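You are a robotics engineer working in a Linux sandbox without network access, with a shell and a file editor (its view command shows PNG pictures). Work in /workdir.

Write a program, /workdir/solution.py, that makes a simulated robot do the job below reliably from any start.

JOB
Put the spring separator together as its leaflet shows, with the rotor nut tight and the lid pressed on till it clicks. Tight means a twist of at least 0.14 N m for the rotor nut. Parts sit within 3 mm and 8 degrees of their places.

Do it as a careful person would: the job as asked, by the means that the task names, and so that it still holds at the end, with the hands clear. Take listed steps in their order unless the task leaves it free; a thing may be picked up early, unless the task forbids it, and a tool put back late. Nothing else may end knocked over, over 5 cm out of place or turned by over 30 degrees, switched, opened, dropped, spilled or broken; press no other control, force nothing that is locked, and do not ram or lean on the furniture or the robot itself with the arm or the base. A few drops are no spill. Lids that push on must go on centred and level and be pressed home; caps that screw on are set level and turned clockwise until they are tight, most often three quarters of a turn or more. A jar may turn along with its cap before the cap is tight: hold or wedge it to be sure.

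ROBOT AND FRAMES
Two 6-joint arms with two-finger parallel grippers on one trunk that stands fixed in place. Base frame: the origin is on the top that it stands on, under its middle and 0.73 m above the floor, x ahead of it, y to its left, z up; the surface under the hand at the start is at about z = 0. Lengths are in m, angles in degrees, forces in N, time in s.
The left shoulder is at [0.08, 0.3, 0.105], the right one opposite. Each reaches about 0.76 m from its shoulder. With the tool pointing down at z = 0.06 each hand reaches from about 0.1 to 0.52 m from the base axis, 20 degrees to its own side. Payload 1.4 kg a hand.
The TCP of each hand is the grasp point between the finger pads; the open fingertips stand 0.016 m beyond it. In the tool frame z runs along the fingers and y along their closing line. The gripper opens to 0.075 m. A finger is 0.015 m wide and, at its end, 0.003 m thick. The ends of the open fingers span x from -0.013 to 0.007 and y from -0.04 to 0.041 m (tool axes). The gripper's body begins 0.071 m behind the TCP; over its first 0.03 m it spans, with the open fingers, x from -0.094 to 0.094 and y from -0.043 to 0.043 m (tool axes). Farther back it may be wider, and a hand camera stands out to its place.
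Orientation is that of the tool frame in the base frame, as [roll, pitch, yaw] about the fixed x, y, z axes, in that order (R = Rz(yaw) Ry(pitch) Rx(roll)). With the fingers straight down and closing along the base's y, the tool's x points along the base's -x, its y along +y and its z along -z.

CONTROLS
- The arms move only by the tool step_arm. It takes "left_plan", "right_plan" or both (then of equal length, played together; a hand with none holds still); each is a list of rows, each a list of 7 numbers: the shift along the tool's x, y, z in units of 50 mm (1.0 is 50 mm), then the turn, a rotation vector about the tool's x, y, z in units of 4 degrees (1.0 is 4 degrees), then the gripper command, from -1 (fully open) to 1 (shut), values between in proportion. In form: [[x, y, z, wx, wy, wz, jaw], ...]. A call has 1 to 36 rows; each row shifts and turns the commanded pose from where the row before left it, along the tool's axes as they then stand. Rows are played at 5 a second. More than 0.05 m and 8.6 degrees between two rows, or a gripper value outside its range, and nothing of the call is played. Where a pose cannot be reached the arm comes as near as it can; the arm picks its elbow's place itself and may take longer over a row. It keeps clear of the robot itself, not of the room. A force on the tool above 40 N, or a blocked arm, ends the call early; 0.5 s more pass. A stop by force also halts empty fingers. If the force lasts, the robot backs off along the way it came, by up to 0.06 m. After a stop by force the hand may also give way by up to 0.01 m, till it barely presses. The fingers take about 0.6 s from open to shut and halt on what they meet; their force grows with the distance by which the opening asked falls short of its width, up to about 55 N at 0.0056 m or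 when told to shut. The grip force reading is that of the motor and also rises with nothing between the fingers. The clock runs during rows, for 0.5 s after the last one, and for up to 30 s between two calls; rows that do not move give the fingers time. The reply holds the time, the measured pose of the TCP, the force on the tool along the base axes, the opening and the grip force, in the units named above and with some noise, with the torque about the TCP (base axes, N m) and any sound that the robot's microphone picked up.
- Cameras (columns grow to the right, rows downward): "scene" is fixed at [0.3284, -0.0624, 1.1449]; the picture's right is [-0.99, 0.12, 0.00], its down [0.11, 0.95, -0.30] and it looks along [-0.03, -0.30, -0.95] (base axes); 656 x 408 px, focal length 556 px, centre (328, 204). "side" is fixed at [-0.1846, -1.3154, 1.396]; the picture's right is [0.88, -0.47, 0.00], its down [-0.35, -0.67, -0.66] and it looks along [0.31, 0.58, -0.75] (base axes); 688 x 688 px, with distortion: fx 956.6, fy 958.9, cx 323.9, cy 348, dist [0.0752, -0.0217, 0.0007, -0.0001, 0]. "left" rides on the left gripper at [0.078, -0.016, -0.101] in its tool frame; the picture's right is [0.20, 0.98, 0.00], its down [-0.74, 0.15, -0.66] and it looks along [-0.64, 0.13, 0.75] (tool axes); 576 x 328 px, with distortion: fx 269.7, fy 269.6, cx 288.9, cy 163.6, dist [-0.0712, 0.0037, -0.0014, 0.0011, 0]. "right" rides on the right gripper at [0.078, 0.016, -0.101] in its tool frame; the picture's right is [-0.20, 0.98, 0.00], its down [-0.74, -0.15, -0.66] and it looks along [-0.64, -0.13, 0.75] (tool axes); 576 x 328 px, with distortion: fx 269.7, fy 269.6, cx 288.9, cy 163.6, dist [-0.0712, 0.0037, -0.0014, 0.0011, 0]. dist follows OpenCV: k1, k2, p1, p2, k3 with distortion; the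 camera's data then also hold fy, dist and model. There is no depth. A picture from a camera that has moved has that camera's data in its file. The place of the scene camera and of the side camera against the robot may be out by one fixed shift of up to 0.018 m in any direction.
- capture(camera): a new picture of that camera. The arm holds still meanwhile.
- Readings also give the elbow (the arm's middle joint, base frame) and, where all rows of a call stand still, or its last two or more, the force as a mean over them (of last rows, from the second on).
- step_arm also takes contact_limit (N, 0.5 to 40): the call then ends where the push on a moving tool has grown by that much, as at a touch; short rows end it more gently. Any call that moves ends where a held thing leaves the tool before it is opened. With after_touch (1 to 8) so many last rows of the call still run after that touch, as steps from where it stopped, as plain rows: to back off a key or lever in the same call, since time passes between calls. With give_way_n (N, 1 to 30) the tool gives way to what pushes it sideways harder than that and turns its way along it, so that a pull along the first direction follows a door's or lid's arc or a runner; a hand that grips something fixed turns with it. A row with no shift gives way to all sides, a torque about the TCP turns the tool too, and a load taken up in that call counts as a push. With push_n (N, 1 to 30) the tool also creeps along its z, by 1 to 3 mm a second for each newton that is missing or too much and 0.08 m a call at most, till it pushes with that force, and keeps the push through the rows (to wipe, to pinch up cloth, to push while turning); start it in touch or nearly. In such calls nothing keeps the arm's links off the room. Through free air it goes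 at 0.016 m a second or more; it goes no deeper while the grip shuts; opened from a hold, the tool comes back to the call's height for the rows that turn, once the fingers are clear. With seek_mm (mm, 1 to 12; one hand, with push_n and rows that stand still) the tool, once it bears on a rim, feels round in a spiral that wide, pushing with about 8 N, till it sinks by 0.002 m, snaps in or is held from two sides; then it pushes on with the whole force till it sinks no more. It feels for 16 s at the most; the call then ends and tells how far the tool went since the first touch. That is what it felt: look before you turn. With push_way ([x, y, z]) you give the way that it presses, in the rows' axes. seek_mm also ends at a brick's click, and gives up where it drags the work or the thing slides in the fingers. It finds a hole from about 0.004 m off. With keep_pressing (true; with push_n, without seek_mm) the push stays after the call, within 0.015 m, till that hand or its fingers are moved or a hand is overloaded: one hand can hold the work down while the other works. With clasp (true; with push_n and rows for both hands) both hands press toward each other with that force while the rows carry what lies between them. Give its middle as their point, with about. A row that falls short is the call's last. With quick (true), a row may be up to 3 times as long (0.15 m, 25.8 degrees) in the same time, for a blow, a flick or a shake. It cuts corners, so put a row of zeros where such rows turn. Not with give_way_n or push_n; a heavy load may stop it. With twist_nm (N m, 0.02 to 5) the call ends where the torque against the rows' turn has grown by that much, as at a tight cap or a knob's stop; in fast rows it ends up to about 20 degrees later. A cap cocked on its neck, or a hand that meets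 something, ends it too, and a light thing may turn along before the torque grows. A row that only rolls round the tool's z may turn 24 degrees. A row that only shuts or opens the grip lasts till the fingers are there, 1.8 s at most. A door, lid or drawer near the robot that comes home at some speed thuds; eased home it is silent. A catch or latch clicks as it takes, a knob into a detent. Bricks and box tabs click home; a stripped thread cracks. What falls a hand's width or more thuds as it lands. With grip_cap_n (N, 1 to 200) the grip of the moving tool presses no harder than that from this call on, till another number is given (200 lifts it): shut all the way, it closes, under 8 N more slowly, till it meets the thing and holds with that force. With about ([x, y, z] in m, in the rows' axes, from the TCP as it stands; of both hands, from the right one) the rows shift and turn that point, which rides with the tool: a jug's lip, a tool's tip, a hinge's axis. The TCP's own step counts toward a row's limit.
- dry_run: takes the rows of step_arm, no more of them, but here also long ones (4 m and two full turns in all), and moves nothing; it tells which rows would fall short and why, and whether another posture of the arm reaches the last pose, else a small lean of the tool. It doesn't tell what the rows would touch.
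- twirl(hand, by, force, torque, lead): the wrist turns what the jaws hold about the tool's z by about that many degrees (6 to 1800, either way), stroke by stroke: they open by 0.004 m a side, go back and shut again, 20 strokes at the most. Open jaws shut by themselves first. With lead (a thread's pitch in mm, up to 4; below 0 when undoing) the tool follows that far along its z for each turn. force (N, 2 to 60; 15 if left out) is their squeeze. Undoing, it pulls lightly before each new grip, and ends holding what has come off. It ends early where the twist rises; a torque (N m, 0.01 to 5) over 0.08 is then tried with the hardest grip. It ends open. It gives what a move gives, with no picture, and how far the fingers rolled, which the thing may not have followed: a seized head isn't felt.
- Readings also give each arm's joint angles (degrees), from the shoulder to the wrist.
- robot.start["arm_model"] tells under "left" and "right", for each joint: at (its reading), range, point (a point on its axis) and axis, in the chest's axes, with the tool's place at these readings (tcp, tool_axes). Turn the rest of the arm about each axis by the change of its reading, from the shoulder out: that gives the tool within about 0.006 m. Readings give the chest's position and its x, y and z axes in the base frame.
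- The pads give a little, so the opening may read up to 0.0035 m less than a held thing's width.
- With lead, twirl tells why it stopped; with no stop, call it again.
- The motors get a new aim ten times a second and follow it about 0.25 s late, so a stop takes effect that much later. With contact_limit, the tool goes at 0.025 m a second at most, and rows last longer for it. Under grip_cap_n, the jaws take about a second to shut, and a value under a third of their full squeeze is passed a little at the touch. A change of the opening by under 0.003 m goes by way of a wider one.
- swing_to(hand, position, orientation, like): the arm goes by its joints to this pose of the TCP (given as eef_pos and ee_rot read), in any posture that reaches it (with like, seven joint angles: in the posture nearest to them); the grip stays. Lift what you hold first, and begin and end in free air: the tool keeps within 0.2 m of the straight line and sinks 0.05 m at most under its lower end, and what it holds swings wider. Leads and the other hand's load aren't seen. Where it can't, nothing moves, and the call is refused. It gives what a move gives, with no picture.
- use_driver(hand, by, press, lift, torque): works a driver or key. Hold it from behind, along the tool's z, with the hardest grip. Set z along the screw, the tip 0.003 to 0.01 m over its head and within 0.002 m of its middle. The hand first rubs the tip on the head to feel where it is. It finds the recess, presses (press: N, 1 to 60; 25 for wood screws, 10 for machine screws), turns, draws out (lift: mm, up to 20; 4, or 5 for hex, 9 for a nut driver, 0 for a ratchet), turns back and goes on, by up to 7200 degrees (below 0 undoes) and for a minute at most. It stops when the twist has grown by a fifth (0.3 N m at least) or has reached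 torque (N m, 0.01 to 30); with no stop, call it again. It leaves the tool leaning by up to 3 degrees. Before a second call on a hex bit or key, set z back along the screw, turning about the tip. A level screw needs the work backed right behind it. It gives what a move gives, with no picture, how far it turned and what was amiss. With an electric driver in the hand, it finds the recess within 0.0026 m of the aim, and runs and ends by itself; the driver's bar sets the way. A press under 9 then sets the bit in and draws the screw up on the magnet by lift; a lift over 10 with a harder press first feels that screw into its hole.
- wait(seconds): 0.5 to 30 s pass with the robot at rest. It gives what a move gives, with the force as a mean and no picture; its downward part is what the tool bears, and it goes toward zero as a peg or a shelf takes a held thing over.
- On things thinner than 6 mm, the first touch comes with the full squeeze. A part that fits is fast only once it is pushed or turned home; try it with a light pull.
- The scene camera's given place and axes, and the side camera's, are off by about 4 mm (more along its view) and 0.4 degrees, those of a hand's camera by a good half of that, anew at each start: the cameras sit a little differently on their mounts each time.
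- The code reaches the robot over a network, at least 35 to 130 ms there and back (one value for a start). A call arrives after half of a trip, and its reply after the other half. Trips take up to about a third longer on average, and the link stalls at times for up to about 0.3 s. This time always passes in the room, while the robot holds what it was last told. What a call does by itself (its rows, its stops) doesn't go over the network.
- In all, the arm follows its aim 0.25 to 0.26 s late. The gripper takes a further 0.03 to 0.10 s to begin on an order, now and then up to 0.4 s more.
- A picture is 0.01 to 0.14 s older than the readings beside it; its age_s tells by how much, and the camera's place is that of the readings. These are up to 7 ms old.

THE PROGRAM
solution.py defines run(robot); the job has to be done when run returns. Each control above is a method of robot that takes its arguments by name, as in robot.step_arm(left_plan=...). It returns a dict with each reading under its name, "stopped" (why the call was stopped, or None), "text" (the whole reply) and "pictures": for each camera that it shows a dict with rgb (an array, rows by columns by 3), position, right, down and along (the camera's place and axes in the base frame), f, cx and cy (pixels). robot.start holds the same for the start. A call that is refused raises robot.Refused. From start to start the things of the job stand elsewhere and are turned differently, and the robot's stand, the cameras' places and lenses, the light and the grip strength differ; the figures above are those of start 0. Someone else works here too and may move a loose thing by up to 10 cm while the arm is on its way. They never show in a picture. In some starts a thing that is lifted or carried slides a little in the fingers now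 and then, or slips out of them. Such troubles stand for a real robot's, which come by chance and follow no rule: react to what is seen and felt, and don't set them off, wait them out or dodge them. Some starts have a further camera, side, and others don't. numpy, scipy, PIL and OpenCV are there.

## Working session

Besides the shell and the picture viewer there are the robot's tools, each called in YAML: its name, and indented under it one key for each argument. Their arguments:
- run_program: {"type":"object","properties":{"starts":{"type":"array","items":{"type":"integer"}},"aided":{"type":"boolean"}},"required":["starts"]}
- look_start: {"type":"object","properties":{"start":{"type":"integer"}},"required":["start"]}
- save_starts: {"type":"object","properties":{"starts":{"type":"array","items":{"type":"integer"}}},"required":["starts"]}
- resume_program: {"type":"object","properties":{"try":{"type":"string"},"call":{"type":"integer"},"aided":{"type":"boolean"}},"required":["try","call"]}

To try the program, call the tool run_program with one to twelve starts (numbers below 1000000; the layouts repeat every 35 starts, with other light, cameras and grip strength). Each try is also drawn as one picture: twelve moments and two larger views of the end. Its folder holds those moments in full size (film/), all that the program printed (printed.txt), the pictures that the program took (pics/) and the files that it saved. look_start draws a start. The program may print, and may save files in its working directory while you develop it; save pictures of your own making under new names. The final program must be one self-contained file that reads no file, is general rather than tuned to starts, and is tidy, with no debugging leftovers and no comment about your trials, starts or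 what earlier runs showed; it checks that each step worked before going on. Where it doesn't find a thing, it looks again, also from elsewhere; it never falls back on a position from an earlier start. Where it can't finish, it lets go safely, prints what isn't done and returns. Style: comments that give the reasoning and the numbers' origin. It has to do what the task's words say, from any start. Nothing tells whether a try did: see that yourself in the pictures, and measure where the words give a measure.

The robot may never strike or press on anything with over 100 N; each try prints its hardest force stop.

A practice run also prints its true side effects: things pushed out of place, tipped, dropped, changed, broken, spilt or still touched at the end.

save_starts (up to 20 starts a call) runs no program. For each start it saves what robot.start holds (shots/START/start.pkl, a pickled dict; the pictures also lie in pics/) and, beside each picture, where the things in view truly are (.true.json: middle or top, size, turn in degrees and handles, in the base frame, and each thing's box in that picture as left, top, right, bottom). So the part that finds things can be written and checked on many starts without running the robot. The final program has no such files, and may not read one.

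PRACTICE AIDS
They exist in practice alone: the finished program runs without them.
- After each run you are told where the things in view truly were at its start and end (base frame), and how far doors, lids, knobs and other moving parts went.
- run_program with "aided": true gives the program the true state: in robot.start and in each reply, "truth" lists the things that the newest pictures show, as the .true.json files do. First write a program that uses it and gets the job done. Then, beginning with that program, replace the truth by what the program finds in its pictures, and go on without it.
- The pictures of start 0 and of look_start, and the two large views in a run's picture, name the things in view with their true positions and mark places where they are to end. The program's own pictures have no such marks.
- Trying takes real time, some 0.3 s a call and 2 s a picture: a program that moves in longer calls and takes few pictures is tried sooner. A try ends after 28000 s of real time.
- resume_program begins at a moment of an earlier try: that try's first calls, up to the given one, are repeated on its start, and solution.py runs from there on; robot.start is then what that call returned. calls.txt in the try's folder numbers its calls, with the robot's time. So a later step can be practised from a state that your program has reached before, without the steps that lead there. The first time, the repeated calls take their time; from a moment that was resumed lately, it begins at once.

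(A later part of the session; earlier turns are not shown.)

```bash
cd /workdir; cat src/p5_world.py src/p6_look.py
```

```text
# ---------------------------------------------------------------- what is where

# How sure a place is, as a shift and a turn about the base axes.
STANDING = np.array([30, 30, 0.2, 0.2, 0.2, 30])   # flat on the table, anywhere
PROPPED = np.array([30, 30, 4, 8, 8, 30])          # perhaps on the edge of something
SEATED = np.array([1.5, 1.5, 1, 1.5, 1.5, 3])       # in its seat, with the play that it has there
SLOTTED = np.array([0.8, 0.8, 1.2, 6, 6, 3])       # the gate, which can lean about its slot
ASKEW = np.array([3, 3, 4, 4, 4, 4])               # at its seat, but perhaps not in it
HELD = np.array([0.5, 0.6, 0.5, 1, 1.5, 1.5])      # just grasped, along and about the tool's axes
SLIDE = np.array([2, 0.7, 3, 2, 5, 3])             # after sliding in the fingers
LEEWAY = np.array([1, 1, 1, 1.5, 1.5, 1.5])        # added when searching, in case of a nudge
SQUARE = np.eye(4)[None]
WOBBLE = np.array([0.2, 0.2, 0.2, 0.06, 0.06, 0.06])  # what the arm's error model leaves unexplained


class Spot:
    """One place of a thing, from being put there until being moved. Its pictures stay true for the arms' errors."""

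    def __init__(self, pose, spread, pivot=0):
        """The `spread` holds for the point `pivot` mm up the thing's axis."""
        self.pose, self.first, self.spread, self.pivot = pose, pose, spread, pivot
        self.seen_by, self.doubted, self.propped = set(), False, spread is PROPPED
        self.vague = False  # seen only from afar after a fall, which doesn't tell which way up it is
        self.plainness = 0.8 if self.propped else 1  # edges are fainter in the shade of a prop
        own = np.kron(np.eye(2), pose[:3, :3]) @ adjoint(shift(-pivot * Z))
        self.firmness = own.T @ np.diag(1 / spread ** 2.0) @ own


class Thing:
    pivot = 0  # the height about which it leans, if it does

    def __init__(self, name, shape, colour, period, rests=((0, 0, 0),)):
        """It looks the same after a turn by `period` (0 if round). `rests` are the turns
        with which it can lie on the table: the usual one, then those after a fall."""
        self.name, self.shape, self.colour, self.period = name, shape, colour, period
        self.rests = [shape.resting(motion([0, 0, 0, *rest])) if any(rest) else np.eye(4) for rest in rests]
        self.spot = None
        self.seated = self.sought = False
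        self.let_downs = []  # places where it was expected and wasn't

    def lost(self, place):
        self.let_downs.append(apply(place, self.shape.middle[None])[0])
        self.spot, self.seated, self.sought = None, False, False

    @property
    def pose(self):
        return self.spot.pose

    @property
    def middle(self):
        return apply(self.pose, self.shape.middle[None])[0]

    def distance(self, points):
        return self.shape.distance(apply(inverse(self.pose), points))


class Grasp(NamedTuple):
    pose: np.ndarray  # of the tool, in the part's frame
    width: float
    cost: float


class Part(Thing):
    """A thing to be fitted: how it is held, and where it goes."""
    grasps = ()
    slants = SQUARE  # how it may stand to its seat as it goes in
    tips = SQUARE, SQUARE  # how it may be tipped when it is left on the table, standing and lying
    loose = slack = None  # the mm and degrees that it may be off until it is tightened, squared or pressed home

    def held(self, width, faces, depths, asides=(0,), cost=0, leans=np.arange(0, 136, 7.5)):
        """Add grasps, leaning every way. The pads close across `width` along the y of the frames `faces`,
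        with the fingertips `depths` beyond their origins; the deeper the better."""
        choices = product(range(len(faces)), np.union1d(leans, np.negative(leans)), depths, asides)
        face, lean, deep, aside = np.transpose(list(choices))
        poses = faces[face.astype(int)] @ turn(Y, lean) @ DOWN @ shift(np.c_[aside - TIP_MIDDLE, 0 * deep, deep - TIP])
        # The fingers have to miss the rest of the part, open or shut, even when 1.5 mm too deep.
        fingers = np.vstack(Arm.fingers(width + 2) + Arm.fingers(width + 16)) + 1.5 * Z
        points = apply(poses, fingers[fingers[:, 2] > -45]).astype(np.float32)
        free = self.shape.distance(points.reshape(-1, 3)).reshape(len(poses), -1).min(1) > 0.3
        costs = cost + 2 * (max(depths) - deep) + np.abs(aside - np.median(asides))
        self.grasps += tuple(Grasp(pose, width, cost) for pose, cost in zip(poses[free], costs[free]))

    def fitted(self, carrier, at, entries, over, twist):
        """Its foot comes to lie `at` in the carrier's frame. It comes straight down from `over` mm higher,
        and has to be on its mark at each of the heights `entries`, where it may be twisted to and fro."""
        self.carrier, self.seat, self.entries, self.over, self.twist = carrier, shift(at), entries, over, twist

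    @property
    def place(self):
        return (self.carrier.pose if self.carrier.seated else self.carrier.place) @ self.seat

    @property
    def offset(self):
        """How far its middle is from where it belongs, and how it is turned."""
        middle = shift(self.shape.middle)
        offs = twist_of(inverse(self.place @ self.turns @ middle) @ self.pose @ middle)
        return offs[np.abs(offs[:, 5]).argmin()] * [1, 1, 1, 1, 1, bool(self.period)]

    @property
    def in_place(self):
        """Within 2.5 mm and 6 degrees of its seat, inside the job's 3 and 8."""
        off, (proud, lean) = self.offset, self.slack or (0, 0)
        return max(length(off[:2]), off[2] - proud) < 2.5 and length(off[3:]) < 6 + lean

    @property
    def turns(self):
        """The turns about its axis that make no difference."""
        return turn(Z, np.arange(0, 360, self.period or 15))


class Survey:
    """All fits so far, solved together for the places of the things and the errors of the cameras and arms."""

    def __init__(self, rigs):
        self.rigs, self.spots, self.sightings = rigs, [], []
        self.solve()

    @staticmethod
    def whitened(fit):
        """The fit as six equations of unit noise, root @ twist = target, allowing for the camera's wobble."""
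        A = adjoint(inverse(fit.pose))
        keep = inverse(np.eye(6) + fit.H @ (A @ np.diag(WOBBLE ** 2) @ A.T + fit.slop))
        values, vectors = np.linalg.eigh(keep @ fit.H)
        roots = np.sqrt(np.maximum(values, 1e-4))
        return roots[:, None] * vectors.T, vectors.T @ keep @ fit.b / roots

    def surprise(self, fit, spot):
        """Chi squared of the fit against what was known; about 6 if the thing is still at this spot."""
        root, target = self.whitened(fit)
        miss = target - root @ twist_of(inverse(fit.view.pose @ fit.pose) @ spot.pose)
        return miss @ np.linalg.solve(np.eye(6) + root @ self.doubt(fit.view, spot) @ root.T, miss)

    def add(self, fit, spot):
        if spot not in self.spots:
            self.spots.append(spot)
        self.sightings.append((fit.view.rig, fit.view.joints, spot, fit.pose, *self.whitened(fit)))
        self.solve()
        fit.view.refresh()

    def _columns(self, owner):
        first = 0
        for other in self.rigs + self.spots:
            size = 6 if isinstance(other, Spot) else len(other.errors)
            if other is owner:
                return np.arange(first, first + size)
            first += size

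    @staticmethod
    def _offsets(rig, joints, places, seen):
        """The twist from each fit to where the survey has the thing, and its change with the rig's errors."""
        errors = rig.errors + 1e-3 * np.eye(len(rig.errors) + 1)[:, None, 1:]
        twists = twist_of(inverse(rig.camera(joints, errors) @ seen) @ places)
        return twists[0], np.moveaxis(twists[1:] - twists[0], 0, -1) / 1e-3

    def solve(self, rounds=2):
        size = sum(len(rig.errors) for rig in self.rigs) + 6 * len(self.spots)
        columns = {owner: self._columns(owner) for owner in self.rigs + self.spots}
        for lap in range(rounds):
            H, b = np.zeros((size, size)), np.zeros(size)
            for spot in self.spots:
                H[np.ix_(columns[spot], columns[spot])] = spot.firmness
                b[columns[spot]] = spot.firmness @ twist_of(inverse(spot.pose) @ spot.first)
            for rig in self.rigs:
                H[columns[rig], columns[rig]] = 1 / rig.spread ** 2
                b[columns[rig]] = -rig.errors / rig.spread ** 2
                own = [sighting for sighting in self.sightings if sighting[0] is rig]
                if not own:
                    continue
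                _, joints, spots, seen, roots, wanted = zip(*own)
                offsets, slopes = self._offsets(rig, np.array(joints), np.array([s.pose for s in spots]), np.array(seen))
                for i, (spot, root, target) in enumerate(zip(spots, roots, wanted)):
                    miss = target - root @ offsets[i]
                    J = np.hstack([root @ slopes[i], root])
                    # A fit that disagrees with all the rest is a wrong one; a new one gets its say first.
                    fresh = lap == 0 and own[i] is self.sightings[-1]
                    weight = 1 if fresh else 1 / (1 + miss @ miss / 30)
                    both = np.r_[columns[rig], columns[spot]]
                    H[np.ix_(both, both)] += weight * J.T @ J
                    b[both] += weight * J.T @ miss
            self.covariance = inverse(H)
            step = self.covariance @ b
            for rig in self.rigs:
                rig.errors = rig.errors + step[columns[rig]]
            for spot in self.spots:
                spot.pose = spot.pose @ motion(step[columns[spot]])

    def doubt(self, view, spot):
        """The covariance of a spot's pose as this view should see it, in the thing's frame."""
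        seen = view.from_base @ spot.pose
        slopes = self._offsets(view.rig, view.joints[None], spot.pose, seen)[1][0]
        A, rig = adjoint(inverse(seen)), self._columns(view.rig)
        doubt = A @ np.diag(WOBBLE ** 2) @ A.T
        if spot not in self.spots:
            return doubt + slopes @ self.covariance[np.ix_(rig, rig)] @ slopes.T + inverse(spot.firmness)
        J, both = np.hstack([slopes, np.eye(6)]), np.r_[rig, self._columns(spot)]
        return doubt + J @ self.covariance[np.ix_(both, both)] @ J.T


class World:
    """The things on the table and the robot's ways of looking at them."""

    def __init__(self, robot):
        self.robot = robot
        self.arms = [Arm(robot, 'right'), Arm(robot, 'left')]
        pictures = robot.start['pictures']
        self.cameras = [FixedCamera(name, pictures[name]) for name in ('scene', 'side') if name in pictures]
        self.survey = Survey(self.arms + self.cameras)
        self.base = Thing('base', base_shape(), 'grey', 360)
        self.base.seated = True
        upright, over = (0, 0, 0), (0, 180, 0)
        self.cup = Part('catch cup', cup_shape(), 'blue', 0, [upright, (0, 87, 0), over])
        self.rotor = Part('rotor', rotor_shape(), 'orange', 90)
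        self.nut = Part('rotor nut', nut_shape(), 'steel', 0, [upright, (0, 90, 0), over])
        self.drum = Part('drum', drum_shape(), 'cream', 360, [upright, (89.4, 12.5, -12.5), (-89.4, 12.5, 12.5)])
        self.gate = Part('chute gate', gate_shape(), 'black', 180, [(0, 90, 0), (90, 0, 0)])
        self.lid = Part('lid', lid_shape(), 'blue', 0)
        self.hopper = Part('hopper', hopper_shape(), 'orange', 0, [upright, (0, 63.7, 0), over])
        self.cup.held(55, shift([50 * Z]), (10, 6))
        self.rotor.held(20, shift(19.5 * Z) @ turn(Z, np.arange(0, 90, 15)), (7, 5, 3, 1))
        self.nut.held(24.2, shift([8 * Z]), (5, 3.5, 2, 0.5))
        for x in (62, 72, 88):
            self.drum.held(24, shift([x, 0, 37]) @ turn(Z, [0, 180]), (7,), cost=(x - 62) / 5)
        wall = turn(Z, np.arange(0, 360, 30))[:, None] @ shift([0, 38.75, 58]) @ turn(Z, [0, 180])
        self.drum.held(5, wall.reshape(-1, 4, 4), (5,), asides=(1, 4.5, 8), cost=30)
        self.gate.held(21.6, shift([29.3 * Z]), (3.5, 2, 0.5, -1), asides=(-1, 0, 1), leans=range(33, 62, 4))
        self.gate.held(21.6, shift([29.3 * Z]), (3.5, 1.5, -0.5, -2.5), asides=(-6, -3, 0, 3, 6), leans=range(60, 151, 10))
        self.gate.held(37, motion([[0, 0, 18.5, 90, 0, 0]]) @ turn(Y, 90) @ turn(Z, [0, 180]), (3.5, 2, 0.5), cost=8)
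        self.gate.held(11.2, shift(29.3 * Z) @ turn(Z, [90]), (4, 2), cost=4, leans=range(0, 92, 7))
        self.lid.held(32, shift([20 * Z]), (6, 4, 2, 0))
        self.hopper.held(56, shift([41 * Z]), (8, 5))
        # These serve after a fall: the chute of a lying drum, and the foot of an upturned cup or hopper.
        flanks = shift([72, 0, 36.75]) @ turn(X, [-90, 90])[:, None] @ turn(Z, [0, 180])
        self.drum.held(21.5, flanks.reshape(-1, 4, 4), (6,), cost=10, leans=(0, 15, 30))
        self.cup.held(50.3, shift([10 * Z]), (6,), cost=10, leans=(120, 135, 150))
        self.hopper.held(20.4, shift([6 * Z]), (5, 3), cost=10, leans=(120, 130, 140, 150))
        self.cup.fitted(self.base, (98, 0, 5.5), (6.5,), over=25, twist=5)
        self.rotor.fitted(self.base, (0, 0, 73), (36, 22), over=48, twist=22)
        self.nut.fitted(self.base, (0, 0, 99), (10,), over=28, twist=22)
        self.drum.fitted(self.base, (0, 0, 70), (8,), over=54, twist=3)
        self.gate.fitted(self.drum, (68, 0, 29), (18.5,), over=30, twist=2)
        self.lid.fitted(self.drum, (0, 0, 54.8), (7.2,), over=22, twist=3.5)
        self.hopper.fitted(self.lid, (0, 0, 12.5), (14.5,), over=27, twist=12)
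        # The slot is cut in a thin plate and is 1.4 mm wider than the blade, so the gate can lean by 20 degrees.
        self.gate.pivot = 17.5
        self.gate.slants = shift(17.5 * Z) @ turn(Y, [0, -4, 4, -8, 8, -12, 12]) @ shift(-17.5 * Z)
        # Let go with about half the tilt that would topple it, a part rights itself.
        for part, axis, tilts in ((self.cup, Y, (22, 22)), (self.nut, Y, (22, 14)), (self.drum, X, (26, 0)),
                                  (self.gate, Z, (0, 14)), (self.hopper, Y, (8, 26))):
            part.tips = [turn(axis, [0, -tilt, tilt]) for tilt in tilts]
        for part, loose in ((self.nut, (5.5, 0)), (self.lid, (5.5, 0)), (self.gate, (0, 20))):
            part.loose = part.slack = loose
        self.rest = Thing('gate rest', rest_shape(), 'wood', 180)
        self.leaflets = [Thing('leaflet', leaflet_shape(), 'paper', 360) for _ in range(2)]
        self.parts = [self.cup, self.rotor, self.nut, self.drum, self.gate, self.lid, self.hopper]

    @property
    def things(self):
        return [thing for thing in [self.base, self.rest] + self.leaflets + self.parts if thing.spot]

    @property
    def main(self):
        """The arm that does the fitting; the other only fetches what that one can't reach."""
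        return min(self.arms, key=lambda arm: length(arm.foot - self.base.middle) if self.base.spot else 0)

    def other(self, arm):
        return self.arms[arm is self.arms[0]]

    def view(self, rig, picture=None):
        """A picture, with the robot's own parts marked in it."""
        picture = picture or self.robot.capture(camera=rig.name)['pictures'][rig.name]
        joints = np.zeros(6)
        if rig in self.arms:
            # The picture's own pose is given ten times as finely as the tool's.
            taken = frame([picture['right'], picture['down'], picture['along']], picture['position'])
            joints = rig.joints = rig.chain.joints_for(taken @ inverse(rig.seat))
        view = View(picture, rig, joints)
        balls = np.vstack([POLE] + [arm.balls(arm.joints) for arm in self.arms if arm is not rig])
        if rig in self.arms:  # a hand's camera sees its own arm up to the wrist
            balls = np.vstack([balls, np.c_[rig.link_balls(joints), rig.chain.radii][rig.chain.carriers < 3]])
        view.cover_balls(apply(view.from_base, balls[:, :3]), balls[:, 3] + 6)
        if rig in self.arms:
            for finger in rig.fingers(rig.opening):
                view.cover_block(apply(inverse(rig.eye), finger), 5)
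            view.cover_block(apply(inverse(rig.eye), PALM_FACE), 5)
        return view

    def others(self, view, thing):
        """What may hide the thing in this view."""
        placed = [(other, other.pose) for other in self.things]
        placed += [(arm.load, arm.pose @ arm.grip) for arm in self.arms if arm.load]
        return [(other.shape, view.from_base @ place) for other, place in placed if other is not thing]

    def note(self, thing, fit, spot):
        thing.spot = spot
        spot.seen_by.add(fit.view.rig)
        self.survey.add(fit, spot)

    def track(self, view, thing):
        """Fit a thing where it should be. If it is plainly not there, forget its place."""
        spot = thing.spot
        pose, others = view.from_base @ spot.pose, self.others(view, thing)
        share = view.outline(thing.shape, pose, others)[3]
        if share < 0.15 or (view.rig in self.arms and length(pose[:3, 3]) > 450):
            return None
        if spot.vague and view.rig in self.arms:
            if share > 0.7 and not self.search(view, thing, thing.middle):
                thing.lost(spot.pose)
            return None
        fit = view.find_near(thing, pose, others, self.survey.doubt(view, spot) + np.diag(LEEWAY ** 2))
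        if not fit or fit.merit < 0.36 or self.survey.surprise(fit, spot) > 40: log('    track', thing.name, 'share %.2f' % share, fit and 'merit %.2f chi %.1f' % (fit.merit, self.survey.surprise(fit, spot)))
        if fit and fit.merit > 0.36 * spot.plainness:
            if self.survey.surprise(fit, spot) < 40 or thing is self.base and fit.merit > 0.5:  # the base can't move
                self.note(thing, fit, spot)
                return fit
            if thing in self.parts and share > (0.25 if thing.seated else 0.4):  # it has been nudged, along the table or in its seat's play
                place = view.pose @ fit.pose
                slid = shift((place - spot.pose)[:3, 3] * [1, 1, 0]) @ spot.pose
                self.note(thing, fit, Spot(place if thing.seated else slid, spot.spread, spot.pivot))
                return fit
        elif share > 0.7 and thing in self.parts and not thing.seated:
            thing.lost(spot.pose)
        return None

    def search_seat(self, view, part):
        """Look for a part at its seat, however it lies there; tells whether it was seen."""
        spot = Spot(part.place @ shift(2 * Z), np.maximum(ASKEW, SLOTTED * (part is self.gate)), part.pivot)
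        fit = view.find_near(part, view.from_base @ spot.pose, self.others(view, part), self.survey.doubt(view, spot))
        log('search seat', part.name, fit and 'merit %.2f share %.2f' % (fit.merit, fit.share))
        if fit and fit.merit > 0.38 and fit.share > 0.3:
            self.note(part, fit, spot)
            return True
        return False

    def search(self, view, thing, near=None):
        """Look for a thing all over the picture, or `near` a point; tells whether it was found."""
        others, afar = self.others(view, thing), view.rig not in self.arms
        reach, swing = max(20, 0.7 * thing.shape.radius), 180
        if thing in self.leaflets:  # they stand in a row at the back, facing the robot
            seeds, reach, swing = [(500, y, 0) for y in range(-500, 601, 100)], 70, 6
        else:
            seeds = list(view.blobs(thing, others)[:6]) if near is None else [near * [1, 1, 0]]
        if self.base.spot and (thing is self.gate or thing.let_downs):  # these may lie on the base's plate
            seeds += [seed + 6.5 * Z for seed in seeds if self.base.distance(seed[None] + 3 * Z) < 10]
        found = [(0, None)]
        for toppled, lies in enumerate(thing.rests):
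            # Only what has gone astray may have toppled.
            if toppled and (not thing.let_downs or afar and best_of(found)[0] > 0.55):
                break
            for seed in seeds:
                score, place = view.find_on_table(thing, seed, lies, others, reach, swing)
                if score < 0.4 or self.overlaps(thing, place):
                    continue
                spot = Spot(place, PROPPED if self.propped(thing, place) else STANDING, thing.pivot)
                spot.vague = afar and bool(thing.let_downs) and len(thing.rests) > 1
                fit = view.align(thing, view.from_base @ place, others, self.survey.doubt(view, spot), score)
                if fit and fit.sure:
                    middle = apply(place, thing.shape.middle[None])
                    doubts = sum(length(middle - old)[0] < 15 for old in thing.let_downs)
                    if thing in self.parts and self.base.spot and middle[0, 1] > self.base.pose[1, 3] + 340:
                        doubts += 2  # the other kit's parts lie there, and some look alike from afar
                    merit = fit.merit * min(1, 0.4 + 0.7 * fit.share) * 0.85 ** doubts
                    log('   cand', toppled, '%.2f' % merit, middle[0].round())
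                    # With more ways of lying to choose from, more specks fit one of them by chance.
                    if merit > (0.48 if toppled and near is None else 0.4 * spot.plainness):
                        found.append((merit, (fit, spot)))
        best = best_of(found)[1]
        log('search', view.rig.name, thing.name, np.sort([f[0] for f in found])[:0:-1].round(2)[:4], best and (apply(best[1].pose, thing.shape.middle[None])[0].round(), round(best[1].pose[2, 2], 2), best[1].spread is PROPPED))
        if best:
            self.note(thing, *best)
        return bool(best)

    def propped(self, thing, place):
        """Whether the thing may not lie flat there: a leaflet, or a lying part that all but touches something."""
        points = apply(place, thing.shape.points[::4])
        return thing in self.leaflets or place[2, 2] < 0.99 and any(
            other.distance(points).min() < 4 for other in self.things if other is not thing)

    def overlaps(self, thing, place):
        """Whether the thing would stand in another there, or on an arm's mounting plate."""
        middle = apply(place, thing.shape.middle[None])[0]
        if any((np.abs(middle - arm.foot) < PLATE)[:2].all() for arm in self.arms):
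            return True
        if thing in self.leaflets:
            return any(other.spot and length(other.middle - middle) < 400 for other in self.leaflets)
        if thing is not self.base and self.base.spot and self.base.distance(middle[None]) < 1:
            return True
        return any(other not in (thing, self.base) and length((other.middle - middle)[:2]) < 25 for other in self.things)

    def follow_load(self, view):
        """Bring the held part's place in the fingers up to date.

        The camera sees it from the same side every time, so a second picture adds nothing, and one
        says little about its distance. The grasp told that better, unless the part has slid since.
        """
        arm = view.rig
        part, A = arm.load, adjoint(inverse(arm.anchor) @ shift(10 * Z))
        held, slid = (A @ np.diag(spread ** 2) @ A.T for spread in (HELD, SLIDE))
        pose, others = inverse(arm.eye) @ arm.grip, self.others(view, part)
        fits = [view.find_near(part, pose, others, wider * slid) for wider in (0.25, 1, 4)]
        merit, fit = best_of([(fit.merit, fit) for fit in fits if fit] + [(0.36, None)])
        if not fit:
            log('  load', part.name, 'NOT SEEN', [f and round(f.merit, 2) for f in fits])
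            return
        root, target = Survey.whitened(fit)
        miss = target - root @ twist_of(inverse(arm.eye @ fit.pose) @ arm.anchor)
        for doubt in (held, slid):
            pull = np.linalg.solve(np.eye(6) + root @ doubt @ root.T, miss)
            arm.grip = arm.anchor @ motion(doubt @ root.T @ pull)
            log('  load', part.name, 'merit %.2f share %.2f chi %.1f' % (fit.merit, fit.share, miss @ pull), 'off anchor', twist_of(shift(-10 * Z) @ arm.grip @ inverse(arm.anchor) @ shift(10 * Z)), 'open %.1f' % arm.opening)
            if miss @ pull < 25:
                break
        if doubt is slid:
            arm.anchor = arm.grip

    def look(self, rig, picture=None, search=False, mark=None):
        """Take a picture and bring all places up to date by it; but not if it fails to show the `mark`."""
        view = self.view(rig, picture)
        view.fits = {}
        for thing in sorted(self.things, key=lambda thing: thing is not mark):
            if thing not in self.leaflets and (mark in (None, thing) or view.fits.get(mark)):
                view.fits[thing] = self.track(view, thing)
        log('look', rig.name, ' '.join('%s %.2f' % (t.name[-5:], f.merit) for t, f in view.fits.items() if f))
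        if search:
            # Of two things of one colour, the one whose model doesn't fit the other comes first.
            for thing in (*self.leaflets, self.base, self.drum, self.lid, self.cup, self.rotor, self.hopper,
                          self.rest, self.gate, self.nut):
                if not thing.spot and not any(arm.load is thing for arm in self.arms):
                    self.search(view, thing)
        return view
```

```bash
cd /workdir; cat src/p4_arm.py; cat src/p2_shapes.py | sed -n 100,205p; cat dev/ov.py dev/tl.py dev/resume.sh dev/build.sh
```

```text
# ---------------------------------------------------------------- cameras and arms

class FixedCamera:
    """The scene or side camera: up to 18 mm and about 0.4 degrees from its given place."""

    def __init__(self, name, picture):
        self.name = name
        self.given = frame([picture['right'], picture['down'], picture['along']], picture['position'])
        self.spread = np.array([10, 10, 10, 0.4, 0.4, 0.4])
        self.errors = np.zeros(6)

    def camera(self, joints, errors):
        return self.given @ motion(errors + 0 * joints)


def finger_points():
    """One finger, with y counted outward from its pad: a plate, 12 mm wide and 3 thick at the tip.

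    Its front edge is straight, its back slants at 45 degrees and it thickens
    toward the root, as side pictures of the gripper show.
    """
    points = []
    for z in (16, 13, 10, 6, 2, -3, -9, -16, -24, -32, -42, -52, -60):
        back = np.interp(-z, [-16, 32, 42], [-9, -58, -92])
        thick = np.interp(-z, [-16, 17, 52], [3, 10, 27])
        for x in np.linspace(back, 4, 2 + int((4 - back) / (5 if z > -10 else 10))):
            points += [(x, 0, z), (x, thick, z)]
    return np.array(points)


FINGER = finger_points()
TIP = 16       # the fingertips, beyond the TCP
TIP_MIDDLE = -2.5  # their middle, along the tool's x
STIFFNESS = np.array([80, 80, 80, 40, 10, 10])  # of the joints, in N m per radian
BLOCKED = 16   # N; the joints' friction alone reads as up to 15
WIDEST = 75    # the full opening
BACK = 32      # the hand stops this far short of a part, to look at it
DRAWN_IN = np.array([-35, 115, 75, 90])  # shoulder, elbow and wrist with the hand high and near the arm's foot
UPRIGHT = np.array([-5, 80, 80, 90])     # and with the elbow over the foot, where it is in nobody's way
PALM = np.array([(x, y, -72, 15) for x in (-82, -58, -34, -10) for y in (-40, -14, 14, 40)]
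                + [(-44, 0, z, 31) for z in (-100, -130, -160, -190)])
PALM_FACE = np.array([(x, y, z) for x in (-94, -4) for y in (-66, 66) for z in (-62, -90)])
PLATE = np.array([42, 105, 55])  # half the length and width of an arm's mounting plate, and its first joint's height
# The post between the arms: a round foot, then a tube that leans back.
POLE = np.array([(0, 0, z, 54) for z in (10, 40)] + [(-0.36 * (z - 90), 0, z, 34) for z in range(90, 600, 35)])


class Chain:
    """The kinematics of one arm as its readings have them."""

    def __init__(self, start, side):
        model, chest = start['arm_model'][side], np.array(start['chest position'])
        real = [i for i, (low, high) in enumerate(model['range']) if high > low]
        self.at, self.limits = np.array(model['at'])[real], np.array(model['range'])[real]
        self.points = P = 1000 * (np.array(model['point'])[real] + chest)
        self.axes = A = unit(np.array(model['axis'])[real])
        self.tool = frame(model['tool_axes'], np.array(model['tcp']) + chest)
        # A turning base, three parallel hinges, and two wrist axes that meet: this has a closed inverse.
        wrist = P[5] + A[5] * ((P[4] - P[5]) @ A[5])
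        self.wrist = apply(inverse(self.tool), wrist[None])[0]
        out = unit((wrist - P[0]) * [1, 1, 0])
        across = np.cross(Z, out)
        self.shoulder = (P[1] - P[0]) @ out, P[1][2]
        self.links = [length(np.cross(P[i + 1] - P[i], across)) for i in (1, 2)]
        self.links.append(abs((wrist - P[3]) @ np.cross(across, A[4])))
        pointing = self.tool[:3, 2]
        self.signs = np.sign([A[0] @ Z, *(A[1:4] @ across), A[4] @ np.cross(pointing, across), A[5] @ pointing])
        self.zero = self.at - self.signs * self._angles(self.tool)
        # Balls that hold the links, each with the joint that carries it; the wrist's motor stands out along its axis.
        balls = [(0, P[0] * [1, 1, 0] + h * Z, 42) for h in (30, 70, 110)]
        balls += [(i, P[i] + t * (P[i + 1] - P[i]), 38) for i in (1, 2) for t in np.linspace(0, 1, 7)]
        above = np.cross(unit(P[3] - P[2]), across)  # the forearm leaves the elbow 60 mm above this line
        balls += [(2, P[2] + t * (P[3] - P[2]) + 60 * (1 - t) * above, 38) for t in (0.15, 0.35, 0.55)]
        balls += [(3, wrist + d * unit(P[4] - wrist), 33) for d in (45, 75)]
        self.carriers, self.balls, self.radii = map(np.array, zip(*balls))

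    def _angles(self, T):
        R = T[..., :3, :3]
        wrist = T[..., :3, 3] + R @ self.wrist - self.points[0] * [1, 1, 0]
        out = unit(wrist * [1, 1, 0])
        across, pointing = np.cross(Z, out), R[..., 2]
        pitch = np.arctan2((pointing * out).sum(-1), -pointing[..., 2])
        aside = np.arcsin(np.clip((pointing * across).sum(-1), -1, 1))
        upper, fore, last = self.links
        r = length(wrist[..., :2]) - last * np.sin(pitch) - self.shoulder[0]
        h = wrist[..., 2] + last * np.cos(pitch) - self.shoulder[1]
        span = np.hypot(r, h)
        with np.errstate(invalid='ignore'):
            lift = np.arctan2(r, h) - np.arccos((upper ** 2 + span ** 2 - fore ** 2) / (2 * upper * span))
            elbow = np.arccos((span ** 2 - upper ** 2 - fore ** 2) / (2 * upper * fore))
        hinge = out * np.cos(pitch)[..., None] + Z * np.sin(pitch)[..., None]
        roll = np.arctan2((R[..., 1] * hinge).sum(-1), -(R[..., 0] * hinge).sum(-1))
        swing = np.arctan2(out[..., 1], out[..., 0])
        return np.degrees(np.stack([swing, lift, elbow, np.pi - pitch - lift - elbow, aside, roll], -1))

    def joints_for(self, T):
        """The joint angles for tool poses; NaN where the arm is too short."""
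        return self.zero + self.signs * self._angles(T)

    def margin(self, joints):
        """Degrees to the nearest end of a joint."""
        return np.nan_to_num(np.minimum(joints - self.limits[:, 0], self.limits[:, 1] - joints).min(-1), nan=-99)

    def moved(self, joints):
        """How each link has moved since the start."""
        F = turn(self.axes, joints - self.at)
        F[..., :3, 3] = self.points - (F[..., :3, :3] @ self.points[..., None])[..., 0]
        for i in range(1, 6):
            F[..., i, :, :] = F[..., i - 1, :, :] @ F[..., i, :, :]
        return F

    def forward(self, joints):
        return self.moved(joints)[..., 5, :, :] @ self.tool

    def loads(self, joints):
        """The torque of the arm's own weight on each joint (N m), from rough masses of the links."""
        F, P = self.moved(joints), self.points
        masses = np.array([0, 1.2, 1.0, 0.45, 0.4, 0.7])
        middles = np.vstack([(P[:-1] + P[1:]) / 2, apply(self.tool, np.array([[-40.0, 0, -100]]))])
        middles, points = (apply(F, p[:, None])[..., 0, :] for p in (middles, P))
        beyond = np.triu(np.ones((6, 6))) * masses
        levers = beyond @ middles - beyond.sum(1)[:, None] * points
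        axes = (F[..., :3, :3] @ self.axes[..., None])[..., 0]
        return (axes * np.cross(levers, -9.81e-3 * Z)).sum(-1)


class Arm:
    """An arm with what is known of its errors. Poses here are true ones; the robot gets them as it reads them."""

    # The errors, with how large they may be: the foot's shift and tilt, each
    # joint's zero, how much it gives per N m, and the camera's seat on the hand.
    FOOT, ZERO, GIVE, SEAT = slice(0, 6), slice(6, 12), slice(12, 18), slice(18, 24)
    spread = np.array([6, 6, 3, 0.6, 0.6, 0.01,
                       1, 1, 1, 3, 3, 3,
                       0.001, 0.1, 0.1, 0.4, 0.4, 0.4,
                       2, 2, 4, 0.4, 0.4, 0.4])

    def __init__(self, robot, side):
        self.robot, self.name = robot, side
        self.chain = Chain(robot.start, side)
        picture = robot.start['pictures'][side]
        self.seat = inverse(self.chain.tool) @ frame(
            [picture['right'], picture['down'], picture['along']], picture['position'])
        lens = self.seat[:3, 3] - 12 * self.seat[:3, 2]
        stalk = [(*(lens * [t, t, 1]), 8) for t in (0, 0.2, 0.4, 0.6)]
        self.body = np.vstack([PALM, stalk, [(*lens, 21)]])
        self.foot = self.chain.points[0] * [1, 1, 0]
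        self.errors = np.zeros(len(self.spread))
        self.gap = WIDEST   # how far the fingers are to open
        self.closed = False
        self.load = None    # the thing in the fingers,
        self.grip = None    # its pose in the tool's frame,
        self.anchor = None  # and that pose when it was grasped or last slid
        self.heard = ''     # the sounds since it was grasped
        self.barred = []    # postures that it could not get to
        self.home = np.r_[0, DRAWN_IN, 0]  # where it waits while the other works
        self.read(robot.start)
        self.aim = self.joints  # where the motors' command would bring the joints in free air

    def read(self, reply):
        self.reply = reply
        self.heard += str(reply.get('heard', ''))
        R = Rotation.from_euler('xyz', reply[self.name + '_ee_rot'], degrees=True).as_matrix()
        self.joints = self.chain.joints_for(frame(R.T, reply[self.name + '_eef_pos']))
        self.opening = 1000 * reply[self.name + '_opening']
        self.force = np.array(reply[self.name + '_ft_force'])
        self.torque = np.array(reply[self.name + '_ft_torque'])

    def _bent(self, joints, errors):
        return joints + errors[..., self.ZERO] + errors[..., self.GIVE] * self.chain.loads(joints)

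    def _stand(self, errors):
        return shift(self.foot) @ motion(errors[..., self.FOOT]) @ shift(-self.foot)

    def tool(self, joints, errors=None):
        errors = self.errors if errors is None else errors
        return self._stand(errors) @ self.chain.forward(self._bent(joints, errors))

    def camera(self, joints, errors):
        return self.tool(joints, errors) @ self.seat @ motion(errors[..., self.SEAT])

    @property
    def pose(self):
        return self.tool(self.joints)

    @property
    def told(self):
        """Where the tool would be if nothing held the soft joints back."""
        return self.tool(self.aim)

    @property
    def eye(self):
        """The camera's pose in the tool's frame."""
        return self.seat @ motion(self.errors[self.SEAT])

    def joints_for(self, T):
        """The readings at which the tool truly is at T."""
        bent = self.chain.joints_for(inverse(self._stand(self.errors)) @ T)
        known = np.nan_to_num(bent)
        joints = known
        for _ in range(3):
            joints = joints + known - self._bent(joints, self.errors)
        return joints + 0 * bent

    def eased(self, T, pivot=None):
        """T, tipped outward just enough for the wrist's range, which ends first high up.

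        The pivot (tool frame) stays put: the load's foot, or else the fingertips.
        """
        if pivot is None:
            pivot = self.grip[:3, 3] if self.load else TIP * Z
        point = T[..., :3, 3] + (T[..., :3, :3] @ pivot[..., None])[..., 0]
        axis, tip, eased = np.cross(unit((point - self.foot) * [1, 1, 0]), Z), 0, T
        for _ in range(3):
            over = np.nan_to_num(self.joints_for(eased)[..., 3] - self.chain.limits[3, 1] + 2)
            tip = np.clip(tip + over / 1.5, 0, 10)  # a degree of lean unbends the wrist by about 1.5
            eased = shift(point) @ turn(axis, tip) @ shift(-point) @ T
        return eased

    def link_balls(self, joints):
        F = self._stand(self.errors) @ self.chain.moved(self._bent(joints, self.errors))
        return apply(F[..., self.chain.carriers, :, :], self.chain.balls[:, None])[..., 0, :]

    @staticmethod
    def fingers(gap):
        one = FINGER + gap / 2 * Y
        return one, one * [1, -1, 1]

    def hand(self, gap):
        """Balls (x, y, z, radius) that stand for the hand, in the tool's frame."""
        points = np.vstack(self.fingers(gap))
        return np.vstack([np.c_[points, np.zeros(len(points))], self.body])

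    def outside(self):
        """The same for the hand as it is, with its load."""
        if not self.load:
            return self.hand(self.gap)
        points = apply(self.grip, self.load.shape.points[::6])
        return np.vstack([np.c_[points, np.zeros(len(points))], self.hand(self.opening)])

    def balls(self, joints):
        """Balls for the whole arm in one posture, in the base frame."""
        hand = self.hand(self.opening)
        return np.vstack([np.c_[apply(self.tool(joints), hand[:, :3]), hand[:, 3]],
                          np.c_[self.link_balls(joints), self.chain.radii]])

    def springs(self, force, torque=0 * Z):
        """How far the joints' command has to lead them (degrees) to press on the load's foot like this (N, N m)."""
        F = self.chain.moved(self.joints)
        axes, points = (F[:, :3, :3] @ self.chain.axes[..., None])[..., 0], apply(F, self.chain.points[:, None])[:, 0]
        levers = ((self.pose @ self.grip)[:3, 3] - points) / 1000
        return np.degrees((axes * (np.cross(levers, force) + torque)).sum(1) / STIFFNESS)

    def play(self, path, free=True):
        """Go through these joint readings; tells whether the last was reached without a stop.

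        Rows are relative, so the command itself never shows. But whatever the joints miss
        it by in `free` air is sag, drift or friction, and the next move makes up for most of it.
        """
        path = np.reshape(path, (-1, 6))
        if self.chain.margin(path).min() < -1:
            raise Setback('the %s arm does not reach that far' % self.name)
        path = np.vstack([self.aim, np.clip(path, *self.chain.limits.T)])
        poses = self.chain.forward(np.vstack([self.aim] + [self.joint_line(a, b, 45) for a, b in zip(path, path[1:])]))
        steps = twist_of(inverse(poses[:-1]) @ poses[1:]) / [50, 50, 50, 4, 4, 4]
        rows = np.c_[steps, np.full(len(steps), 1 if self.closed else 1 - 2 * self.gap / WIDEST)].tolist()
        for first in range(0, len(rows), 36):
            before = self.opening
            self.read(self.robot.step_arm(**{self.name + '_plan': rows[first:first + 36]}))
            if self.reply['stopped'] or extra(self.reply): log('REPLY', self.reply['stopped'], extra(self.reply), 'open', self.opening)
            if self.load and ('left the tool' in str(self.reply['stopped']) or self.opening < before - 6):
                part, self.load, self.aim = self.load, None, self.joints
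                part.lost(self.pose @ self.grip)
                self.open()
                self.draw_back()
                raise Setback('the %s slipped out' % part.name)
            if self.reply['stopped'] or any('out of reach' in key for key in self.reply):
                self.aim = self.joints
                return False
        self.aim = path[-1] + 0.7 * free * (self.joints - path[-1])
        return True

    def line(self, goal, free=True):
        """Tell the tool to go straight to a pose, by 6 mm (or degrees) a row at most."""
        told = self.told
        count = int(length(twist_of(inverse(told) @ goal).reshape(2, 3)).max() / 6) + 1
        return self.play(self.joints_for(between(told, goal, np.arange(1, count + 1) / count)), free)

    def settle(self, goal, within):
        """Go to a pose in free air, and again until the tool is that near to it or meets something."""
        goal = self.eased(goal)
        for _ in range(6):
            if not self.line(goal) or length((goal - self.pose)[:3, 3]) < within or length(self.force) > BLOCKED:
                return

    def close_in(self, goal):
        """Come to a pose along the fingers, from 14 mm short of it."""
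        self.settle(goal @ shift(-14 * Z), 2)
        if length(self.force) < BLOCKED:
            self.settle(goal, 1.2)

    def shut(self):
        self.closed = True
        self.play([self.aim] * 2, free=False)

    def take(self, part, grip):
        self.load, self.grip, self.anchor, self.heard = part, grip, grip, ''

    def open(self):
        """Let go, after easing off: a hand that still pressed would jump."""
        self.play(self.joints, free=False)
        self.closed, self.load = False, None
        self.play([self.aim] * 2, free=False)

    def drawn_back(self, T):
        return self.eased(T @ shift(-BACK * Z), TIP * Z)

    def draw_back(self):
        """Back off along the fingers; near the end of its reach the arm lifts from the shoulder instead."""
        goal = self.drawn_back(self.pose)
        if self.chain.margin(self.joints_for(goal)) > -1:
            self.line(goal)
        else:
            self.play(self.joint_line(self.aim, self.aim - [0, 4, 0, 0, 0, 0], 6))

    def joint_line(self, start, end, step=30):
        """Readings from `start` to `end`, so close that no row goes over `step` mm or 8.2 degrees."""
        poses = self.chain.forward(np.linspace(start, end, 21))
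        moves = twist_of(inverse(poses[:-1]) @ poses[1:])
        count = 20 * max(length(moves[:, :3]).max() / step, length(moves[:, 3:]).max() / 8.2)
        return np.linspace(start, end, int(count) + 2)[1:]

                    hidden |= (t > 0) & (t < far) & ((r - r0) * (r - r1) < 0)
                    continue
                slope = (r1 - r0) / (z1 - z0)
                r = r0 + slope * (eye[2] - z0)
                a = 1 - (1 + slope ** 2) * way[:, 2] ** 2
                b = way @ [ex, ey, -slope * r]
                root = np.sqrt(b * b - a * (ex * ex + ey * ey - r * r))
                for t in ((-b - root) / a, (-b + root) / a):
                    z = eye[2] + t * way[:, 2]
                    hidden |= (t > 0) & (t < far) & ((z - z0) * (z - z1) < 0)
            for planes in self.blocks:
                slant = way @ planes[:, :3].T
                t = -(planes[:, :3] @ eye + planes[:, 3]) / slant
                enter, leave = np.where(slant < 0, t, 0).max(1), np.where(slant > 0, t, np.inf).min(1)
                hidden |= (enter < leave) & (enter < far)
        return hidden

    def distance(self, points, within=np.inf):
        """How far the points are outside the shape (negative inside), up to `within`."""
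        best = np.full(len(points), within, float)
        x, y, z = points.T
        for at, a in self.profiles:
            r = np.hypot(x - at[0], y - at[1])
            near = np.maximum(r - a[:, 0].max(), z - a[:, 1].max()) < best
            out, up = r[near] - a[:, :1], z[near] - a[:, 1:]
            run, rise = (np.roll(a, -1, 0) - a).T[..., None]
            along = np.clip((out * run + up * rise) / (run ** 2 + rise ** 2), 0, 1)
            inside = (((up >= 0) != (up >= rise)) & ((run * up - rise * out) * rise > 0)).sum(0) % 2
            best[near] = np.minimum(best[near], np.hypot(out - along * run, up - along * rise).min(0) * (1 - 2 * inside))
        for planes in self.blocks:
            d = planes[:, :3] @ points.T + planes[:, 3:]
            best = np.minimum(best, np.sqrt((np.maximum(d, 0) ** 2).sum(0)) + np.minimum(d.max(0), 0))
        return best


# The sizes were measured on the parts by fitting these models to close pictures
# from many sides. Each model stands upright, with z = 0 at its foot.

def base_shape():
    """The origin is under the shaft; +x points to the cup's ring and the notch."""
    s = Shape().box((-54.2, 134.2), (-51.6, 51.6), (0, 5.5))
    s.turned([(0, 5.5), (47, 5.5), (47, 78), (42.7, 78), (41, 76), (41, 70), (0, 70)], smooth=(4,), gap=12)
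    for y in (-1, 1):
        s.lines([(41.9, 8.1 * y, 78), (46.2, 8.9 * y, 78)])
        for x in (-45.3, 125.3):
            s.turned([(0, 5.5), (3.5, 5.5), (3.5, 8.5), (0, 8.5)], at=(x, 42.7 * y), smooth=(1,))
    s.turned([(26, 5.5), (30.5, 5.5), (30.5, 12), (27.5, 12), (26, 10)], at=(98, 0), smooth=(3,))
    s.turned([(0, 70), (9, 70), (9, 73), (0, 73)])
    s.box((-4, 4), (-4, 4), (73, 95))
    return s.turned([(0, 95), (3, 95), (3, 108.8), (0, 108.8)])


def cup_shape():
    return Shape().turned([(0, 0), (24.6, 0), (27.5, 55), (24.4, 55), (21.5, 3), (0, 3)], smooth=(4,))


def rotor_shape():
    s = Shape(1.5).turned([(0, 0), (32, 0), (32, 3.9), (10, 3.9), (10, 25.8), (0, 25.8)])
    s.loop([(4.36 * x, 4.36 * y, 25.8) for x, y in ((1, 1), (-1, 1), (-1, -1), (1, -1))])
    for yaw in (0, 90, 180, 270):
        s.box((9, 30.9), (-1.4, 1.4), (3.9, 12.7), yaw)
    return s


def nut_shape():
    """A knurled head with a chamfer, on a collar. The far end of its bore doesn't show."""
    return Shape(1.2).turned([(0, 6), (3.25, 6), (3.25, 0), (9.5, 0), (9.5, 3), (12.2, 3), (12.2, 13), (11.4, 14),
                              (3.25, 14), (3.25, 8), (0, 8)], smooth=(1, 4, 9))


def drum_shape():
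    """+x runs along the chute; the key sits under its root."""
    s = Shape().turned([(37.5, 0), (40, 0), (40, 62), (37.5, 62)])
    s.box((38, 104), (-12, 12), (26, 47.5)).box((38, 47.1), (-6.6, 6.6), (0, 14))
    s.telltale = 48
    return s.loop([(68 + 2.2 * x, 9.1 * y, 47.5) for x, y in ((1, 1), (-1, 1), (-1, -1), (1, -1))])


def gate_shape():
    """The blade is thin along x and has an eye near its end."""
    s = Shape(1.2).box((-5.6, 5.6), (-10.8, 10.8), (21.7, 37)).box((-1.5, 1.5), (-8.3, 8.3), (0, 21.7))
    for x in (-1.5, 1.5):
        s.loop([(x, 3.3 * np.cos(a), 6.3 + 3.3 * np.sin(a)) for a in np.arange(12) * np.pi / 6])
    return s


def lid_shape():
    return Shape().turned([(11.3, 0), (36, 0), (36, 7.2), (42, 7.2), (42, 11), (16, 11), (16, 27),
                           (12.5, 27), (11.3, 25.4)], smooth=(0, 2, 7))


def hopper_shape():
    return Shape(1.5).turned([(7.6, 0), (10.2, 0), (10.2, 14.5), (14.8, 14.5), (14.8, 18.6), (28, 36),
                              (28, 46), (24.9, 46), (24.9, 36), (7.6, 18.9)], smooth=(0, 2, 4))


def rest_shape():
    return Shape().box((-19.8, 19.8), (1.75, 17.9), (0, 13.8)).box((-19.8, 19.8), (-17.9, -1.75), (0, 13.8))


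def leaflet_shape():
    """An A3 sheet that leans back toward +x on its stand; the origin is under its lower edge."""
    sheet = [(0, -210, 1), (0, 210, 1), (135, 210, 265), (135, -210, 265)]
    return Shape(8).loop(sheet).block(sheet + [(193, -210, 0), (193, 210, 0)])


# ov.py RUN n [n...]: overlay of the models as they were before the look
from held import *
ims=[]
for n in map(int,sys.argv[2:]):
    w,rig,v=state(sys.argv[1],n)
    items=[(t.shape,v.from_base@t.pose) for t in w.things if t not in w.leaflets]+[(a.load.shape,v.from_base@a.pose@a.grip) for a in w.arms if a.load]
    ims.append(draw(v,items,scale=2 if len(sys.argv)<5 else 1,mask=False))
    print(n,[(k[-5:],(1000*np.array(t['centre'])).round().tolist(),t['yaw'],t['tilt']) for k,t in v.truth.items() if k.split()[-1] in('cup','rotor','drum','gate','lid','hopper') or k=='rotor nut'])
H=max(i.shape[0] for i in ims);W=max(i.shape[1] for i in ims); ims=[cv2.copyMakeBorder(i,0,H-i.shape[0],0,W-i.shape[1],0) for i in ims]
if len(ims)>2:
    ims+=[0*ims[0]]*(len(ims)%2); ims=[np.hstack(ims[i:i+2]) for i in range(0,len(ims),2)]
cv2.imwrite('/tmp/a.png',np.vstack(ims))
# tl.py FOLDER name : timeline of true changes of a thing
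import pickle,sys,numpy as np
r,s=sys.argv[1].split('s'); start,calls=pickle.load(open('/workdir/runs/%03d_start%s/rec.pkl'%(int(r),s),'rb'))
for key in sys.argv[2:]:
  last=None; t=0
  for i,(n,k,c) in enumerate([('start',{},start)]+calls):
    if not isinstance(c,dict): continue
    t=c.get('t',t)
    for th in c.get('truth',[]):
        if th['name'].endswith(key):
            p=np.round(1000*np.array(th['centre']))
            if last is None or np.abs(p-last[0]).max()>3 or abs(th['tilt']-last[1])>3:
                print(key,i,n,t,p,th['yaw'],th['tilt'],'R',c.get('right_eef_pos'),c.get('right_opening'))
                last=p,th['tilt']
#!/bin/bash
# resume.sh FOLDER N [extra.py]: only solution.py is changed
cd /workdir; echo "RESUME = ('/workdir/runs/$1', $2)" > /tmp/res.py; cat src/p[0-9]*.py /tmp/res.py $3 > solution.py
#!/bin/bash
cd /workdir; cat src/p[0-9]*.py $1 > dev/sol.py; cp dev/sol.py solution.py
```

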